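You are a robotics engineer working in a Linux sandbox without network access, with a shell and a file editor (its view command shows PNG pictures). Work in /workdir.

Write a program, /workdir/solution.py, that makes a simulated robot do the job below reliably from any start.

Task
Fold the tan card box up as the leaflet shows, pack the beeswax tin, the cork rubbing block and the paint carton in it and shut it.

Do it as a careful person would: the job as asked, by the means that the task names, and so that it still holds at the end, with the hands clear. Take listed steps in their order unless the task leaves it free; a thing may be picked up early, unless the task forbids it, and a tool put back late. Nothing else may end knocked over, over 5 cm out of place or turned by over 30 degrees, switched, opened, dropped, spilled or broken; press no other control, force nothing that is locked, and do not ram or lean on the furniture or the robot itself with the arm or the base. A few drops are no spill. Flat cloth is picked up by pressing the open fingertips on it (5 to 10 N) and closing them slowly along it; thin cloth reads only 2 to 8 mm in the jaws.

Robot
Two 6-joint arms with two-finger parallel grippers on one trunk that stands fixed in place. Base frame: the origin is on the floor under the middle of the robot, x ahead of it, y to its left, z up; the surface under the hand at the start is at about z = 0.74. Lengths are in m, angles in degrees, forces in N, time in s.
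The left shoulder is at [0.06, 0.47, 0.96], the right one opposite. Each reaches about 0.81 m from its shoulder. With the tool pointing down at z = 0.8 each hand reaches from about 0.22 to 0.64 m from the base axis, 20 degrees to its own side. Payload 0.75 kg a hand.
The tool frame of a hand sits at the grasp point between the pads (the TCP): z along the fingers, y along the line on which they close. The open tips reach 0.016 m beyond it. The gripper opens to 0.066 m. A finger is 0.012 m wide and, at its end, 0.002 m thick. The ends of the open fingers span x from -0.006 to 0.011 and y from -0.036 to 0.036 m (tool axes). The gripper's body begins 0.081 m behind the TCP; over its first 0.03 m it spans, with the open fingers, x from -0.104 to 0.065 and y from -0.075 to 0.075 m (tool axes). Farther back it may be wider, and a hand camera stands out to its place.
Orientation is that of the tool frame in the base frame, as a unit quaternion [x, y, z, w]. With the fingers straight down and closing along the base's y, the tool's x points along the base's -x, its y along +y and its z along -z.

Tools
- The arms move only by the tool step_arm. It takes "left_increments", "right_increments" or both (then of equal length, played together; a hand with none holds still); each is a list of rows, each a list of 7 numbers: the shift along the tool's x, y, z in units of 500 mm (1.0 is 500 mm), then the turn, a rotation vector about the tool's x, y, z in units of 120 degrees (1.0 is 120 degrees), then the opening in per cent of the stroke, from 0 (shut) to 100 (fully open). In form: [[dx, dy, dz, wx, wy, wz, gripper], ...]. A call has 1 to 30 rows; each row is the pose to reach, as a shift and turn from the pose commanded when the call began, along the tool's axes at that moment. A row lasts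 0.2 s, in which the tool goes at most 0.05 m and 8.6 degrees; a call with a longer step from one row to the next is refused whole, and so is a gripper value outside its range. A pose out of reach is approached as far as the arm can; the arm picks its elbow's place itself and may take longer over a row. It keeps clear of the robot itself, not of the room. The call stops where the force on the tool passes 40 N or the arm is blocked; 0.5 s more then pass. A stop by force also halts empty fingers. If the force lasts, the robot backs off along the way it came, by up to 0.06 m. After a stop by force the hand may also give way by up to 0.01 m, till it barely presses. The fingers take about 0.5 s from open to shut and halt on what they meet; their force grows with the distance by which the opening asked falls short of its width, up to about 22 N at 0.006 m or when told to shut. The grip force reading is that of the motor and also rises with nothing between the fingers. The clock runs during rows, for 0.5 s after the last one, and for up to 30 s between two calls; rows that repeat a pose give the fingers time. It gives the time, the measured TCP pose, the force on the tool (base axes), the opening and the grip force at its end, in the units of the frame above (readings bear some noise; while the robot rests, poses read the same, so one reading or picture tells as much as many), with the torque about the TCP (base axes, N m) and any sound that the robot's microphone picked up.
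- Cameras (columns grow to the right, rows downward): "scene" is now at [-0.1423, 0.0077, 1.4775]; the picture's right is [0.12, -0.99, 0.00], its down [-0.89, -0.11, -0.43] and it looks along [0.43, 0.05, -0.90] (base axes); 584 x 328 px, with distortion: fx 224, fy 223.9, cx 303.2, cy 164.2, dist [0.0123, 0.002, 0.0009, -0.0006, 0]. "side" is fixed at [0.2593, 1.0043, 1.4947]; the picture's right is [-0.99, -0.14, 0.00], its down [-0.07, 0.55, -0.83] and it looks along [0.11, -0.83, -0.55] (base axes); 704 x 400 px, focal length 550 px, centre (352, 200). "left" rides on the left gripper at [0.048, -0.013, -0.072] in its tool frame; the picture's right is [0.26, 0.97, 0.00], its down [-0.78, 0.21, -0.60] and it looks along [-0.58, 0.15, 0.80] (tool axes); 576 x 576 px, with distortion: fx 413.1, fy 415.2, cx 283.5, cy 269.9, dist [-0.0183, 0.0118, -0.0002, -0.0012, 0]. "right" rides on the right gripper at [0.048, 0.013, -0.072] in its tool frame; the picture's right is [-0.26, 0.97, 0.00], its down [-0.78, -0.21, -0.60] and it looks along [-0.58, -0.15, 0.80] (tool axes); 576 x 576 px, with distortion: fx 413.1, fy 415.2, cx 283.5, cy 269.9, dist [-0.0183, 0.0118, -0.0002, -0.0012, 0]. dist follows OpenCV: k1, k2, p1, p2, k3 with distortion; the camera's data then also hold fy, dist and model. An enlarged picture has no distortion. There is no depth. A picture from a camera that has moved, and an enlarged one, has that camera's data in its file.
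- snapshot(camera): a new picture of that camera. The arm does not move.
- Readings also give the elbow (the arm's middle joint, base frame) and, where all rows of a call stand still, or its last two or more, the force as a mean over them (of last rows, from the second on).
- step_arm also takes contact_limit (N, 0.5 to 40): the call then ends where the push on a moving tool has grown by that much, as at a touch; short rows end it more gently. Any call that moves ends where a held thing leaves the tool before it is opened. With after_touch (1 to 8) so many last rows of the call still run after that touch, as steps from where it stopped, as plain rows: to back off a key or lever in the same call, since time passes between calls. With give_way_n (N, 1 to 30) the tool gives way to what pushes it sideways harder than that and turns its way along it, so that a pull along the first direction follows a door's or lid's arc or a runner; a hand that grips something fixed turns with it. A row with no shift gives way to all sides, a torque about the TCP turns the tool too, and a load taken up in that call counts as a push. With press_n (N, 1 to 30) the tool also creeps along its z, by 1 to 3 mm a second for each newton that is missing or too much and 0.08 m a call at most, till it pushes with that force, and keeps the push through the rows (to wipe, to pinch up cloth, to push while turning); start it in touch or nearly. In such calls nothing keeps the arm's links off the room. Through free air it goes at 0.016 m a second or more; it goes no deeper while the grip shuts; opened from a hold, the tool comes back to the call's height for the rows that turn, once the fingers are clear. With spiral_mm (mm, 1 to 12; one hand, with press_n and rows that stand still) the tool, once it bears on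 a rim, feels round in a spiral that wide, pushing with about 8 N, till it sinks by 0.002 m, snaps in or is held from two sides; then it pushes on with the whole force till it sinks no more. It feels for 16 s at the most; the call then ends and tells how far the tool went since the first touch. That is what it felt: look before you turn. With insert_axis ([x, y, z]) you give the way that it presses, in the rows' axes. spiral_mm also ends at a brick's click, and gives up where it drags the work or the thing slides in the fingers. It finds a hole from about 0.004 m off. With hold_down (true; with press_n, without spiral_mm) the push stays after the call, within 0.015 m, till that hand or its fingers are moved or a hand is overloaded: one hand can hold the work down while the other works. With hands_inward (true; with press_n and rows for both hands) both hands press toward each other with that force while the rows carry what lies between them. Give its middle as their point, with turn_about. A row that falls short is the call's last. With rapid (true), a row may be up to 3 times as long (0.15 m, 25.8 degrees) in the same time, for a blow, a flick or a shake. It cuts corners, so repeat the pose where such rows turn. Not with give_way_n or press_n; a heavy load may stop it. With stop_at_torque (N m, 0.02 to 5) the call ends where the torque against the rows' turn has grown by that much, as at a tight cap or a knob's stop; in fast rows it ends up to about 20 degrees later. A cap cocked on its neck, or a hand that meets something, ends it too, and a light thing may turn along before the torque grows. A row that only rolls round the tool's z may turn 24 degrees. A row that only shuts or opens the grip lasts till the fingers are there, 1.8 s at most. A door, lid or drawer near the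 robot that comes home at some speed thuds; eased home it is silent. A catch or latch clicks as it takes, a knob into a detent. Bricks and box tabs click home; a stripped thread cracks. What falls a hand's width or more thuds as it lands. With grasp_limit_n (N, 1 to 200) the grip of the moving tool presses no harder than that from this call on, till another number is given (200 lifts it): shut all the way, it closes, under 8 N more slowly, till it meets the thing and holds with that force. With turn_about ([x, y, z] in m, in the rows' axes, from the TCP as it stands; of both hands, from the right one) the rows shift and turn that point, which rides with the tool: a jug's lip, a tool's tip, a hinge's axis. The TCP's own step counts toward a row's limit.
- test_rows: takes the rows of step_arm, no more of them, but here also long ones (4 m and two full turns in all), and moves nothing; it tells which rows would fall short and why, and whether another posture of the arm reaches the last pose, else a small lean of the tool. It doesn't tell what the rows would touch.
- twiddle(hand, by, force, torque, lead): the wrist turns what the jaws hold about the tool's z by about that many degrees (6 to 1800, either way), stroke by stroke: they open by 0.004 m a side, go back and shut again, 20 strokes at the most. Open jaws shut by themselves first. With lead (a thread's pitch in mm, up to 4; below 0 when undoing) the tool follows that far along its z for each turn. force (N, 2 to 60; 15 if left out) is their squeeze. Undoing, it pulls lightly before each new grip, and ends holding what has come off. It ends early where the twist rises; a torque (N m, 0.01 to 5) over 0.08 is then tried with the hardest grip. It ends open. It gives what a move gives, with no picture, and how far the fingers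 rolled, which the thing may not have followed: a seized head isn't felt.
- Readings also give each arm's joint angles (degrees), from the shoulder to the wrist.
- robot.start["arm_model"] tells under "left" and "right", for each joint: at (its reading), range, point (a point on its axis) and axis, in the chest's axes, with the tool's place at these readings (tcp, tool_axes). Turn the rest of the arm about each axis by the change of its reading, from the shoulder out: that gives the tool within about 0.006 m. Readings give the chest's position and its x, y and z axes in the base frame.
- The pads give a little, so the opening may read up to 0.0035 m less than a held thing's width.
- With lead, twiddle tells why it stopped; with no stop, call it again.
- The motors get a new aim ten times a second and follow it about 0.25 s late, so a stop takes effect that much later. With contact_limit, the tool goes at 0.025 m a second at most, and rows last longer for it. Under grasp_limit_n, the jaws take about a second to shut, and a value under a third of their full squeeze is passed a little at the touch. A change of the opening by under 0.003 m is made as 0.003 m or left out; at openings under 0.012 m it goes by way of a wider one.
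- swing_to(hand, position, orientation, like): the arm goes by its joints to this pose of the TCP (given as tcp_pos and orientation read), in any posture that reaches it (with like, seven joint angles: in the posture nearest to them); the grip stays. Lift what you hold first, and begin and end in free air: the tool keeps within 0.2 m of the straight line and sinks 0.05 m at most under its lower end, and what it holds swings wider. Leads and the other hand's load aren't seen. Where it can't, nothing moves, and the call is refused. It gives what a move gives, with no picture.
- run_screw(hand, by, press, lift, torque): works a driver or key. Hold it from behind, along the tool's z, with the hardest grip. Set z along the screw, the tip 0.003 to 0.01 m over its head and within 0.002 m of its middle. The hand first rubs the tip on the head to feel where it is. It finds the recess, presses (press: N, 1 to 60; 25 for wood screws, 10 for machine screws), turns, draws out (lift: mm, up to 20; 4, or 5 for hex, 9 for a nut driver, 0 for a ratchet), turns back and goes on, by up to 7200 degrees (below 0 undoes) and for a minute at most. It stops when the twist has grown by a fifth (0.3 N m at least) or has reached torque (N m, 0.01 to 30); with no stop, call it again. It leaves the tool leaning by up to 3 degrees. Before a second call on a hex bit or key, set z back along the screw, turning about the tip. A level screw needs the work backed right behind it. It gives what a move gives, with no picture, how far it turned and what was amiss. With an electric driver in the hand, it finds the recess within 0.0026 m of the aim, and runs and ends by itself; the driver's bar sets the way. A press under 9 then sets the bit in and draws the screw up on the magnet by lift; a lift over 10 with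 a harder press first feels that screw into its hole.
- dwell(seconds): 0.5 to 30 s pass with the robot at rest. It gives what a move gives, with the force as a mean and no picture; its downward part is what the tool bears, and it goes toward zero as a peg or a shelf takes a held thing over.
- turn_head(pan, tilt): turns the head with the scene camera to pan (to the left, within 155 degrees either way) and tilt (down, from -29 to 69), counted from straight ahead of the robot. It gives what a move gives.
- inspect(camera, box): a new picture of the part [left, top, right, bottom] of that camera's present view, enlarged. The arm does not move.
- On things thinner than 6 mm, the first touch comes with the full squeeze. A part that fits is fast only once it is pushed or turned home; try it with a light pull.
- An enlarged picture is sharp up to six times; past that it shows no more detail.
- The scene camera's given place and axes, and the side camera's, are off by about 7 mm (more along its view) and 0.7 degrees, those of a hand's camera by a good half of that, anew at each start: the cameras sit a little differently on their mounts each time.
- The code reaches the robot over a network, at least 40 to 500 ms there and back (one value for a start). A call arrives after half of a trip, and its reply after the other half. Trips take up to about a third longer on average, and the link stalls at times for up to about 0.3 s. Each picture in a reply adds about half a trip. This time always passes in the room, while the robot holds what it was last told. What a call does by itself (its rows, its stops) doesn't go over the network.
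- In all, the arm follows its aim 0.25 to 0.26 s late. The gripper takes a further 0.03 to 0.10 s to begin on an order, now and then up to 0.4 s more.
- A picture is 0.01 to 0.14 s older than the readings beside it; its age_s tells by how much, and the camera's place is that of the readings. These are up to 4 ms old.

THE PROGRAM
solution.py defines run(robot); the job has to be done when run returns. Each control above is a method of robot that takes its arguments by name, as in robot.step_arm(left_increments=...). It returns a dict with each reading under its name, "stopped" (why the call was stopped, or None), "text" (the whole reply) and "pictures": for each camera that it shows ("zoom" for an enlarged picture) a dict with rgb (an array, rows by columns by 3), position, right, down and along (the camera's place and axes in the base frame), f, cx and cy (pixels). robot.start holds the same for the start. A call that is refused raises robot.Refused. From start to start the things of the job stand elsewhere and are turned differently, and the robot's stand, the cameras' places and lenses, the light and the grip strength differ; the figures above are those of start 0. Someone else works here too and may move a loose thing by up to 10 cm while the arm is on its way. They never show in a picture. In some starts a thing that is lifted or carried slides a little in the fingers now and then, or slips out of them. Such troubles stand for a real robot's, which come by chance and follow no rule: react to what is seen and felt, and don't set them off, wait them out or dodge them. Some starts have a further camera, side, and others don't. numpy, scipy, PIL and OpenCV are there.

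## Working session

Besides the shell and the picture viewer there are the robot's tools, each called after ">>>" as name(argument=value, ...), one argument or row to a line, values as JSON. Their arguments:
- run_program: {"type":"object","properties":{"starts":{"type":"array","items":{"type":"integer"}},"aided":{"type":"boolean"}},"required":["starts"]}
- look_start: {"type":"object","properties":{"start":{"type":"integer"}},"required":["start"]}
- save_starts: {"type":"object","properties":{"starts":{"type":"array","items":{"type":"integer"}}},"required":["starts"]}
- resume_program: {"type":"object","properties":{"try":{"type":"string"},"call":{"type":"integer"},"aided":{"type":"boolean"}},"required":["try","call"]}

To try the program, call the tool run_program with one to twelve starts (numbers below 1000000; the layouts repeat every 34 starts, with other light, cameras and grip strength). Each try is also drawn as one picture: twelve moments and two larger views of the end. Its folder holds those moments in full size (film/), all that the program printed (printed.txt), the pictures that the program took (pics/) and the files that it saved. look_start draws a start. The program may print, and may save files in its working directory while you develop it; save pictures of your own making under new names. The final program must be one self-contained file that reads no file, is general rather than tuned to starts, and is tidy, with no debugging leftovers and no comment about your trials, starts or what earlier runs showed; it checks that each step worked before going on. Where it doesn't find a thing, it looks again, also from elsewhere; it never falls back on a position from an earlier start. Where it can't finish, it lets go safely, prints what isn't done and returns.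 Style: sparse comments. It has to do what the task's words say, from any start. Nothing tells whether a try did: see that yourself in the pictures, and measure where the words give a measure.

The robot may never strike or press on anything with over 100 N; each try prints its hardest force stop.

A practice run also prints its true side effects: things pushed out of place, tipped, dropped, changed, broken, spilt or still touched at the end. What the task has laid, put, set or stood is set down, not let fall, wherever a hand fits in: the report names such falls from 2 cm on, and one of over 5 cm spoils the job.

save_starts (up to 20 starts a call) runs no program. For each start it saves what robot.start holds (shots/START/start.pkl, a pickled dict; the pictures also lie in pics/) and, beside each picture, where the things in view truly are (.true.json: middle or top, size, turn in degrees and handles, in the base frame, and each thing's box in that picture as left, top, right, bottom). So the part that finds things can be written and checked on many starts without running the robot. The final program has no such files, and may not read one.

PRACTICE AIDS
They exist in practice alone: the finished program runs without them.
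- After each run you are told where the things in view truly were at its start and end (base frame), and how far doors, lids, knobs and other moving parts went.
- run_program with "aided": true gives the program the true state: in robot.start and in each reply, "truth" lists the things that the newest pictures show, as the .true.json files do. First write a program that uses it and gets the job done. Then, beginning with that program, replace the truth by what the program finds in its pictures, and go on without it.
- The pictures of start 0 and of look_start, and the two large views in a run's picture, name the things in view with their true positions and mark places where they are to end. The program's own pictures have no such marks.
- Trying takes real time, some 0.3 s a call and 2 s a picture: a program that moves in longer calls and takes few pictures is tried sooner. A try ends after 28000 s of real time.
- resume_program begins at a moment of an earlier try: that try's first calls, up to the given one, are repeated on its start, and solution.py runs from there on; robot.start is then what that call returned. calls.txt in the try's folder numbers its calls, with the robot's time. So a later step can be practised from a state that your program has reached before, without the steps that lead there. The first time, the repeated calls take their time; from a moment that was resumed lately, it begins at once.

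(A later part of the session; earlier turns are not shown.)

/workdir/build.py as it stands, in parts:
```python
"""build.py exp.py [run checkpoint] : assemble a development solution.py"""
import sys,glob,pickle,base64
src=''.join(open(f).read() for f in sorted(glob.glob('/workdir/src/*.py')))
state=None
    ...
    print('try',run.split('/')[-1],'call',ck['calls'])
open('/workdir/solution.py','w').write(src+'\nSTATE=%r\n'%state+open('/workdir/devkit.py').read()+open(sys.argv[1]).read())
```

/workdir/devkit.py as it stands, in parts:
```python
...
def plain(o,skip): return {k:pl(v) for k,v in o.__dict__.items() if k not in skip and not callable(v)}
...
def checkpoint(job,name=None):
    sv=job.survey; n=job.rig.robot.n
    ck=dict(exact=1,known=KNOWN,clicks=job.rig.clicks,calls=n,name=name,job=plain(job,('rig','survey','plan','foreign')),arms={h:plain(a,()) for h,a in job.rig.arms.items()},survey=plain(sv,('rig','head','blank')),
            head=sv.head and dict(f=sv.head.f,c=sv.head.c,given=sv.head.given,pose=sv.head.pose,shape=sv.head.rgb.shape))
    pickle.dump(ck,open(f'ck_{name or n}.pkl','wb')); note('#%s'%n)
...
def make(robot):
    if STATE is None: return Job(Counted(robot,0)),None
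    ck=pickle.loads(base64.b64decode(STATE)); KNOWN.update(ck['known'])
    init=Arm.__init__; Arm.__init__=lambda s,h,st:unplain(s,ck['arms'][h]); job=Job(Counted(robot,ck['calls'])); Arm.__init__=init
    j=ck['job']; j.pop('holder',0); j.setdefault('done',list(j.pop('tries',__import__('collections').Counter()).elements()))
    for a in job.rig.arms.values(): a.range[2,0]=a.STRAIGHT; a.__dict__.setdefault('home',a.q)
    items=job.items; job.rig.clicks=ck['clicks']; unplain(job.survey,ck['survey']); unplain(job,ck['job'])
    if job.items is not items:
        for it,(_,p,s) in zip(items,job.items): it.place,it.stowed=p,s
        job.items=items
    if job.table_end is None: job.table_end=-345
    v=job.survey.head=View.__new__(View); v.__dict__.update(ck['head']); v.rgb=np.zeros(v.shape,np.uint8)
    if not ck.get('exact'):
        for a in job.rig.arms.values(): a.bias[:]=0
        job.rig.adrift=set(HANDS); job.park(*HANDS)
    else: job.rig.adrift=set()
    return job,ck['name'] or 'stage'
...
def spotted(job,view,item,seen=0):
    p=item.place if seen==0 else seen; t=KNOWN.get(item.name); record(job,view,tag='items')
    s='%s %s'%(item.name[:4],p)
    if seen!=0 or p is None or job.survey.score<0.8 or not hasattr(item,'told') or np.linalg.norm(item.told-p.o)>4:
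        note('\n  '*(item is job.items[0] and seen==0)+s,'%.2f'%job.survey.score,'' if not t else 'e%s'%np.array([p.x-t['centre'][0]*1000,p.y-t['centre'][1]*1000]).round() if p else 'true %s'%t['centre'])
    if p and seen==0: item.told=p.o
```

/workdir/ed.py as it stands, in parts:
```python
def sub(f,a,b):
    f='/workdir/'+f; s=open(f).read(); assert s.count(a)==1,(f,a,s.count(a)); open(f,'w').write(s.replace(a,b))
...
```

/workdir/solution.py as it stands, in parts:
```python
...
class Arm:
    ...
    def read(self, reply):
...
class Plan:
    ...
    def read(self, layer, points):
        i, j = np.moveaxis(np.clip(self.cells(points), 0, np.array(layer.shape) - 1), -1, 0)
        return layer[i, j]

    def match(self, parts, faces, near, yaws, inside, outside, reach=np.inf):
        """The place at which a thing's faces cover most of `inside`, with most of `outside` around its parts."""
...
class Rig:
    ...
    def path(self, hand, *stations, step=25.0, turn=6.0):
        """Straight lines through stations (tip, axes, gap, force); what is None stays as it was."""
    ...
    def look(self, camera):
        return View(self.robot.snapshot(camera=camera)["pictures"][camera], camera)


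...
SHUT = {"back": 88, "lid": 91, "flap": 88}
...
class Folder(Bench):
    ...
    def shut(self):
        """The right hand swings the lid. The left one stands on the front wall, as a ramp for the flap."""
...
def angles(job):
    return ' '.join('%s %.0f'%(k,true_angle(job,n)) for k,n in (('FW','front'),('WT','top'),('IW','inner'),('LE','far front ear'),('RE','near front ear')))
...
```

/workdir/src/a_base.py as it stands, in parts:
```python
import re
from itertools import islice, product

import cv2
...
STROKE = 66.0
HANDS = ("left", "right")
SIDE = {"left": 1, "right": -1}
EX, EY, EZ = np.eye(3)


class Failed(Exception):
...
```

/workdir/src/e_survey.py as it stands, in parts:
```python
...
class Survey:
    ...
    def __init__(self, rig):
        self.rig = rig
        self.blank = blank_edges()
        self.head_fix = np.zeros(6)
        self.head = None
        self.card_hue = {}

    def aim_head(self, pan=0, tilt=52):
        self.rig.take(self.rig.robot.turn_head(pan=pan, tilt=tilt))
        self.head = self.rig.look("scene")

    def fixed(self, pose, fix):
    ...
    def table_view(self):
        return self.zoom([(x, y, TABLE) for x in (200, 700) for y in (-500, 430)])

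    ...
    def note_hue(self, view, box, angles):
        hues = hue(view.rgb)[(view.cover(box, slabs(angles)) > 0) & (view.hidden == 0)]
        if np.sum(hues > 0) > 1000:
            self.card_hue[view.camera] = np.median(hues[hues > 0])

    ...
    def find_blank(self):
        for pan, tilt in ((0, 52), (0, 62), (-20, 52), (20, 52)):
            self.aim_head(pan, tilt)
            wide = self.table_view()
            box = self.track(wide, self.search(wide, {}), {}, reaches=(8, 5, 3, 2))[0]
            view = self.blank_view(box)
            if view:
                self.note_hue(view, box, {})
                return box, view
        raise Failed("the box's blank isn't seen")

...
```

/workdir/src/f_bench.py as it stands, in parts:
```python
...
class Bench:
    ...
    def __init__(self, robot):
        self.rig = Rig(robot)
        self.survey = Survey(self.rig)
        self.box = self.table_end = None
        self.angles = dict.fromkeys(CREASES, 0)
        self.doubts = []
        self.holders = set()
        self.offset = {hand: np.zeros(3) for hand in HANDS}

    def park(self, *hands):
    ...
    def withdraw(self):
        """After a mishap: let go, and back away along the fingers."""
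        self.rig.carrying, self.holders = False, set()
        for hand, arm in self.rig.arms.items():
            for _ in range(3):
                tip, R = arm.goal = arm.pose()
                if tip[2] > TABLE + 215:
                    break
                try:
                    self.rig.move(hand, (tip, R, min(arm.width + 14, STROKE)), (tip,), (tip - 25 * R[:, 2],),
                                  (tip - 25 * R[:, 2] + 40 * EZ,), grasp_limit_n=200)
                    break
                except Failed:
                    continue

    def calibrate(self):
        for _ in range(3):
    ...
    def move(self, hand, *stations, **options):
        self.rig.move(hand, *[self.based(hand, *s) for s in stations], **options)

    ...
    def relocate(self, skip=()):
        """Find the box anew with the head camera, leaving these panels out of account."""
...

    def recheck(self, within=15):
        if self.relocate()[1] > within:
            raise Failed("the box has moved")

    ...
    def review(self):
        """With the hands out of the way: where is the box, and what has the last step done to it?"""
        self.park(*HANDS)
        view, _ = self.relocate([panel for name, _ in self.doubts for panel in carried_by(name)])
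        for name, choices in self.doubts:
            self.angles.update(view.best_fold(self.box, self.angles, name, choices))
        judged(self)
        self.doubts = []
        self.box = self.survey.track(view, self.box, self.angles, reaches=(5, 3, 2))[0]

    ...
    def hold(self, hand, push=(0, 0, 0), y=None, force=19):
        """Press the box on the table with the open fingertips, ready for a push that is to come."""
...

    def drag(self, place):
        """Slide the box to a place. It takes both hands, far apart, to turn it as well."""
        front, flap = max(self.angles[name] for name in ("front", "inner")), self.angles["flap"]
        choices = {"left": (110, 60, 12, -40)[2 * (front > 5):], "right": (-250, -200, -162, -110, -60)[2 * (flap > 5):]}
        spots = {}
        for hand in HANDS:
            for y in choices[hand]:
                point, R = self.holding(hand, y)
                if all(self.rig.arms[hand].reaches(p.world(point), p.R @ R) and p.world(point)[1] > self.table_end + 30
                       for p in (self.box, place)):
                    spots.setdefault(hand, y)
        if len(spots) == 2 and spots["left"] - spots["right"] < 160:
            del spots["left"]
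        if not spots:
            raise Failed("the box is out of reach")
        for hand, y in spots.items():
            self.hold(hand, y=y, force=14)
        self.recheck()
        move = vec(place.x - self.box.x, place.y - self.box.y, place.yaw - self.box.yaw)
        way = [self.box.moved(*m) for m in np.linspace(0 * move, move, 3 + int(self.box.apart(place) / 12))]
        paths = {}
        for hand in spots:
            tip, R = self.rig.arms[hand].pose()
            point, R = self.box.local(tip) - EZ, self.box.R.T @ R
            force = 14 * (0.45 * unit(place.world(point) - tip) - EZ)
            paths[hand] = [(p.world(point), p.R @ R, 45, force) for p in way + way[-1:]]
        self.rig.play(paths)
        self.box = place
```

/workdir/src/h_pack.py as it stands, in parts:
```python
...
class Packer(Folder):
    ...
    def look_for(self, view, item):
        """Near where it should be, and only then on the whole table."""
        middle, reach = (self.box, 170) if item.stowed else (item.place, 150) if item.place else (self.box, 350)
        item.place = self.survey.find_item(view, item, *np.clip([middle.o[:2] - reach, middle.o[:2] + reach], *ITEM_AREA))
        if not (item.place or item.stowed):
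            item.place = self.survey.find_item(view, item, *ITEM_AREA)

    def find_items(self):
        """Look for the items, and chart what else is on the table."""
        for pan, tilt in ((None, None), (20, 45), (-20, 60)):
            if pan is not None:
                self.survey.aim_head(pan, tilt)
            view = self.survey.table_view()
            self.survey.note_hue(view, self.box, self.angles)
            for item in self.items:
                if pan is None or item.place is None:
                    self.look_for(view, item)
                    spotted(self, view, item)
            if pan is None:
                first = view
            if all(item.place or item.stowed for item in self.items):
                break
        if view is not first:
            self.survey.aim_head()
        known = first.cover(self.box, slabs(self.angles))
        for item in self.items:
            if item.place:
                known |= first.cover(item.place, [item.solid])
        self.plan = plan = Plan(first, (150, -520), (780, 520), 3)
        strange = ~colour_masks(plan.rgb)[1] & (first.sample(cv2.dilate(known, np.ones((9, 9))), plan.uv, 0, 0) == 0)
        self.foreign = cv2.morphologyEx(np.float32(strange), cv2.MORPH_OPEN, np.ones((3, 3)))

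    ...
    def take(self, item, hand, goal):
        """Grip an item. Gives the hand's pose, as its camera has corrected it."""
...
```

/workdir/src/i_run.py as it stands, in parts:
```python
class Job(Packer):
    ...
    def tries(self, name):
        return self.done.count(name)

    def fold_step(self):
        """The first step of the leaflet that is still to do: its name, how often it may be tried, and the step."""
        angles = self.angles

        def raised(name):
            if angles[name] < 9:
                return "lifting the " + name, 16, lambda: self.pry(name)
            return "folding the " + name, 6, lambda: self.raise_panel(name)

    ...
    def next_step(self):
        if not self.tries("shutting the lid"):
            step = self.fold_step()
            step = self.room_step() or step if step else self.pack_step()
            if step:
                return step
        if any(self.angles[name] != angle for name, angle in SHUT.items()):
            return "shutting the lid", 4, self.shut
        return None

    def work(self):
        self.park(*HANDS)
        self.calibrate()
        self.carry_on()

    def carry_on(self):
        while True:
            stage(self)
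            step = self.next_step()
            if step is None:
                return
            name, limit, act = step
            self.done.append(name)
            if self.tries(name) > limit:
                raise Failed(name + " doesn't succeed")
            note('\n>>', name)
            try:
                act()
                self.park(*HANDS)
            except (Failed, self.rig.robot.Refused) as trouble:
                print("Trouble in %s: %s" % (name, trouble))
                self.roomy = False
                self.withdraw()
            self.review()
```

```bash
cd /workdir && grep -v '^$' runs/092_start1028/printed.txt | sed -n '/moving the box to pack/,$p' | cut -c1-230 | grep -v '^  \(grip\|over\|down\|pain\|cork\|bees\)' | head -60; sed -n 478,492p runs/092_start1028/calls.txt | cut -c1-200
```

```text
>> moving the box to pack it Trouble in moving the box to pack it: stopped in row 4 (left hand): the force on the tool passed its limit at 40 N (the readings
(swing left [ 1.  -0.3  2.5]) (swing right [0.8 3.  1. ]) 
  = (372,80,-2.0) box=370,79,-2 #494 
>> moving the box to pack it Trouble in moving the box to pack it: stopped in row 4 (left hand): the force on the tool passed its limit at 40 N (the readings
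(swing left [-0.4 -0.3  3. ]) (swing right [1.1 2.9 0.3]) 
  = (368,73,-1.4) box=366,72,-1 #510 
>> moving the box to pack it 
  = (324,9,-0.4) box=322,8,0 FL=75 #524 
>> packing the paint carton pain (477,316,-54.0) 0.96 e[ 6. -4.] 
  = (324,9,-0.4)  #544 
>> fetching the cork rubbing block slide cork rubbing block left (-72, 56, 0) 560 cork (590,106,56.0) 0.96 e[-1. -2.] 
  pressed m 2,-1,4 w16 F -10,7,9  
  dragged m 2,0,3 w16 F 16,-10,1  
  = (324,9,-0.4)  #556 cork (517,166,56.0) 0.97 e[3. 2.] 
>> packing the cork rubbing block cork (519,160,56.0) 0.91 e[ 5. -4.] 
  = (324,9,-0.4)  #581 cork (360,-25,2.0) 0.74 e[ 5. -0.] 
>> fetching the beeswax tin slide beeswax tin right (-96, -96, 0) 560 bees (583,-19,-102.0) 1.00 e[5. 3.] 
  pressed m 1,-1,4 w16 F -8,-9,14  
  dragged m -1,-1,3 w16 F 11,10,5  
  = (324,9,-0.4)  #591 cork (359,-25,-2.0) 0.79 e[ 4. -0.] bees (481,-119,-102.0) 0.99 e[3. 2.] 
>> packing the beeswax tin bees (479,-119,-102.0) 0.99 e[1. 2.] 
  = (324,9,-0.4)  #614 cork (360,-24,-2.0) 0.75 e[5. 1.] bees (289,7,-102.0) 0.93 e[7. 2.] 
>> shutting the lid sight 67 [ 0.5 -0.8 -0.9] 
  stands m 1,3,-1 w10 F -2,1,14  
  lifted m 1,-4,0 w2 F -5,-10,0 box=324,7,0 FW=89 LID=14 FL=61 
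  let go m -2,0,-1 w30 F 1,0,-6 box=323,6,0 LID=-1 FL=66 
  under m 1,-3,1 w0 F -6,-8,5 FW=90 LID=-2 
  stood m 0,3,1 w0 F -4,-8,4 box=324,7,0 LFE=91 LBE=89 RBE=89 BW=88 LID=1 
  lid64 m -2,-2,-2 w0 F -4,-8,4 LFE=90 BW=90 LID=63 FL=68 RW=89 
  lid62 m -2,-1,-2 w0 F 6,9,-4 box=323,8,1 LID=61 
  lid61 m -2,0,-1 w0 F 4,8,-2 box=324,8,1 LFE=91 LID=60 FL=74 
  lid67 m -1,-2,-2 w0 F -4,-9,5 box=324,7,1 FW=91 LID=66 FL=87 
  lid73 m -1,-3,-2 w0 F -4,-11,7 box=325,7,1 FW=90 LID=72 FL=93 
  lid79 m 0,-2,5 w0 F -8,-18,15 FW=91 WT=89 IW=90 LID=75 FL=96 
  = (330,23,0.6) back 40(91) lid 56(44) flap 88(76) box=329,23,1 LID=44 FL=76 #649 
>> shutting the lid sight 46 [ 0.1  0.4 -0.2] 
  stands m 1,2,0 w11 F -1,4,14 box=329,22,1 LBE=86 RBE=88 FW=90 BW=50 
  under m -1,-1,0 w0 F 1,2,4 LFE=90 
  stood m 1,6,7 w0 F -3,-8,8 LBE=90 RBE=90 IW=89 BW=90 LID=45 
  lid64 m -4,-2,-4 w0 F -4,-8,2 WT=90 LID=65 
  lid62 m -5,-2,-5 w0 F 3,5,-4 FW=89 BW=88 LID=66 
  lid61 m -3,-1,-4 w0 F 6,9,-3 box=328,22,1 BW=86 FL=78 
  lid67 m -1,0,-3 w0 F -5,-10,4 box=329,24,1 BW=88 LID=70 FL=88 
  lid73 m -2,-1,-1 w0 F -5,-9,6 box=329,25,1 LID=73 FL=96 
  lid79 m -2,-3,-5 w0 F -4,-8,5 LID=81 FL=98 
  = (334,36,4.9) back 88(87) lid 91(91) flap 88(88) box=332,35,5 #672 
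DONE
clock 1484 real 2404 cpu 25
478 1079.8 s inspect
479 1084.6 s step_arm
480 1086.8 s step_arm
481 1088.3 s step_arm
482 1089.5 s step_arm
483 1093.9 s step_arm
484 1096.0 s step_arm
485 1097.5 s step_arm
486 1098.7 s step_arm
487 1099.1 s inspect
488 1100.9 s step_arm
489 1102.8 s step_arm
490 1105.0 s step_arm
491 1109.8 s step_arm
492 1110.9 s swing_to
```

```bash
cd /workdir && cat > /tmp/e.py <<'EOF'
import sys; sys.path.insert(0,'/workdir')
from ed import *
f='src/a_base.py'
sub(f,'''SIDE = {"left": 1, "right": -1}
''','''SIDE = {"left": 1, "right": -1}
HEAD_POSES = (0, 52), (20, 45), (-20, 60), (0, 62)
''')
f='src/e_survey.py'
sub(f,'''    def aim_head(self, pan=0, tilt=52):
        self.rig.take(self.rig.robot.turn_head(pan=pan, tilt=tilt))
        self.head = self.rig.look("scene")
''','''    def aim_head(self, pose=HEAD_POSES[0]):
        if pose != self.head_pose:
            self.rig.take(self.rig.robot.turn_head(pan=pose[0], tilt=pose[1]))
            self.head, self.head_pose = self.rig.look("scene"), pose
''')
sub(f,'''        self.head = None
''','''        self.head = self.head_pose = None
''')
sub(f,'''        for pan, tilt in ((0, 52), (0, 62), (-20, 52), (20, 52)):
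            self.aim_head(pan, tilt)
''','''        for pose in HEAD_POSES:
            self.aim_head(pose)
''')
f='src/h_pack.py'
sub(f,'''        for pan, tilt in ((None, None), (20, 45), (-20, 60)):
            if pan is not None:
                self.survey.aim_head(pan, tilt)
            view = self.survey.table_view()
            self.survey.note_hue(view, self.box, self.angles)
            for item in self.items:
                if pan is None or item.place is None:
                    self.look_for(view, item)
                    spotted(self, view, item)
            if pan is None:
                first = view
            if all(item.place or item.stowed for item in self.items):
                break
        if view is not first:
            self.survey.aim_head()
''','''        first = None
        for pose in HEAD_POSES[:3]:
            self.survey.aim_head(pose)
            view = self.survey.table_view()
            self.survey.note_hue(view, self.box, self.angles)
            for item in self.items:
                if not (first and item.place):
                    self.look_for(view, item)
                    spotted(self, view, item)
            first = first or view
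            if all(item.place or item.stowed for item in self.items):
                break
        self.survey.aim_head()
''')
f='src/f_bench.py'
sub(f,'''    def recheck(self, within=15):''','''    def seek(self, skip):
        for pose in HEAD_POSES:
            self.survey.aim_head(pose)
            with suppress(Failed):
                return self.relocate(skip)[0]
        raise Failed("the box isn't seen from anywhere")

    def recheck(self, within=15):''')
sub(f,'''        view, _ = self.relocate([panel for''','''        view = self.seek([panel for''')
sub(f,'''    def drag(self, place):
''','''    def drag(self, place):
''')
sub(f,'''        for hand, y in spots.items():
            self.hold(hand, y=y, force=14)
''','''        press = 10 if self.trouble else 14
        for hand, y in spots.items():
            self.hold(hand, y=y, force=press)
''')
sub(f,'''force = 14 * (0.45''','''force = press * (0.45''')
sub(f,'''        self.box = self.table_end = None
''','''        self.box = self.table_end = self.trouble = None
''')
sub(f,'''                try:
                    self.rig.move(hand, (tip, R, min(arm.width + 14, STROKE)), (tip,), (tip - 25 * R[:, 2],),
                                  (tip - 25 * R[:, 2] + 40 * EZ,), grasp_limit_n=200)
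                    break
                except Failed:
                    continue
''','''                with suppress(Failed):
                    self.rig.move(hand, (tip, R, min(arm.width + 14, STROKE)), (tip,), (tip - 25 * R[:, 2],),
                                  (tip - 25 * R[:, 2] + 40 * EZ,), grasp_limit_n=200)
                    break
''')
sub('src/a_base.py','import re\n','import re\nfrom contextlib import suppress\n')
f='src/i_run.py'
sub(f,'''                self.park(*HANDS)
            except (Failed, self.rig.robot.Refused) as trouble:
                print("Trouble in %s: %s" % (name, trouble))
                self.roomy = False
                self.withdraw()
            self.review()
''','''                self.park(*HANDS)
                self.trouble = None
            except (Failed, self.rig.robot.Refused) as trouble:
                print("Trouble in %s: %s" % (name, trouble))
                self.roomy, self.trouble = False, trouble
                self.withdraw()
            self.review()

    def undone(self):
        steps = ["folding the box"] * (not self.tries("shutting the lid") and self.fold_step() is not None)
        steps += ["packing the " + item.name for item in self.items if not item.stowed]
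        return steps + ["shutting the lid"] * (not self.is_shut())


def run(robot):
    job = Job(robot)
    try:
        job.work()
    except Exception as trouble:
        print("Giving up: %s" % trouble)
        with suppress(Failed, robot.Refused):
            job.withdraw()
            job.park(*HANDS)
    print("Not done: " + ", ".join(job.undone()) if job.undone() else "The box is folded, packed and shut.")
''')
sub(f,'''        if any(self.angles[name] != angle for name, angle in SHUT.items()):
            return "shutting the lid", 4, self.shut
        return None
''','''        return None if self.is_shut() else ("shutting the lid", 5, self.shut)
''')
sub(f,'''    def fold_step(self):''','''    def is_shut(self):
        return all(self.angles[name] == angle for name, angle in SHUT.items())

    def fold_step(self):''')
sub('devkit.py',"    if job.table_end is None: job.table_end=-345\n","    if job.table_end is None: job.table_end=-345\n    job.survey.head_pose=job.survey.head_pose or HEAD_POSES[0]\n")
sub('devkit.py',"job=plain(job,('rig','survey','plan','foreign'))","job=plain(job,('rig','survey','plan','foreign','trouble'))")
EOF
python3 /tmp/e.py; cat > final.py <<'EOF'
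"""final.py : assemble the finished solution.py, without the debugging lines"""
import glob,re
src=''.join(open(f).read() for f in sorted(glob.glob('/workdir/src/*.py')))
src=''.join(l for l in src.splitlines(True) if not re.match(r'\s+((log|tips|said|record|sighted|spotted|judged|note|stage)\(|self\.(score|last_move) =)',l))
src=src.replace('''        self.calibrate()
        self.carry_on()

    def carry_on(self):
''','''        self.calibrate()
''')
src=re.sub(r'\n{4,}','\n\n\n',src).rstrip('\n')+'\n'
compile(src,'solution.py','exec')
open('/workdir/solution.py','w').write(src); print(len(src.splitlines()),'lines; longest',max(map(len,src.splitlines())))
EOF
python3 final.py; python3 -m pyflakes solution.py 2>&1 | head; awk 'length>120' solution.py | wc -l; python3 build.py exp.py; cat dryall.sh; time bash dryall.sh 0 8 13 2>&1 | tail -8
```

```text
1684 lines; longest 128
python3.13: No module named pyflakes
7
echo ${@:-$(seq 0 33)} | tr " " "\n" | xargs -P2 -I{} python3 dry.py {} -f 2>&1 | sed 's/paint carton/PC/g;s/cork rubbing block/CB/g;s/beeswax tin/BT/g;s/fetching the //g;s/packing the /P /g;s/moving aside the /A /g;s/Trouble in [^|]*there is no free way for the/NOWAY/g;s/slide [A-Z]* //g;s/left/l/g;s/right/r/g;s/  */ /g' | sed 's#\.0##g;s#, #,#g' | cut -c1-230
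0 A PC l (8,24,0) 560 | A CB r (16,0,0) 560 | A BT l (96,0,0) 560 | P PC l [34. 26.] | BT l (-72,40,0) 505 | P BT l [-44. 0.] | CB r (-96,-56,0) 560 | P CB r [ 34. -33.] | E
8 A PC l (24,40,0) 560 | A CB l (40,0,0) 560 | A BT r (32,-16,0) 560 | P PC l [34. 26.] | CB l (-80,32,0) 560 | P CB l [ 34. -33.] | BT r (-88,-80,0) 560 | P BT r [-44. 0.] | E
13 A PC l (16,0,0) 560 | A CB l (40,0,0) 560 | P PC l [34. 26.] | BT l (-40,16,0) 505 | P BT l [-44. 0.] | CB l (-16,232,0) 560 | P CB l [ 34. -33.] | E
real	0m10.105s
user	0m14.340s
sys	0m0.255s
```

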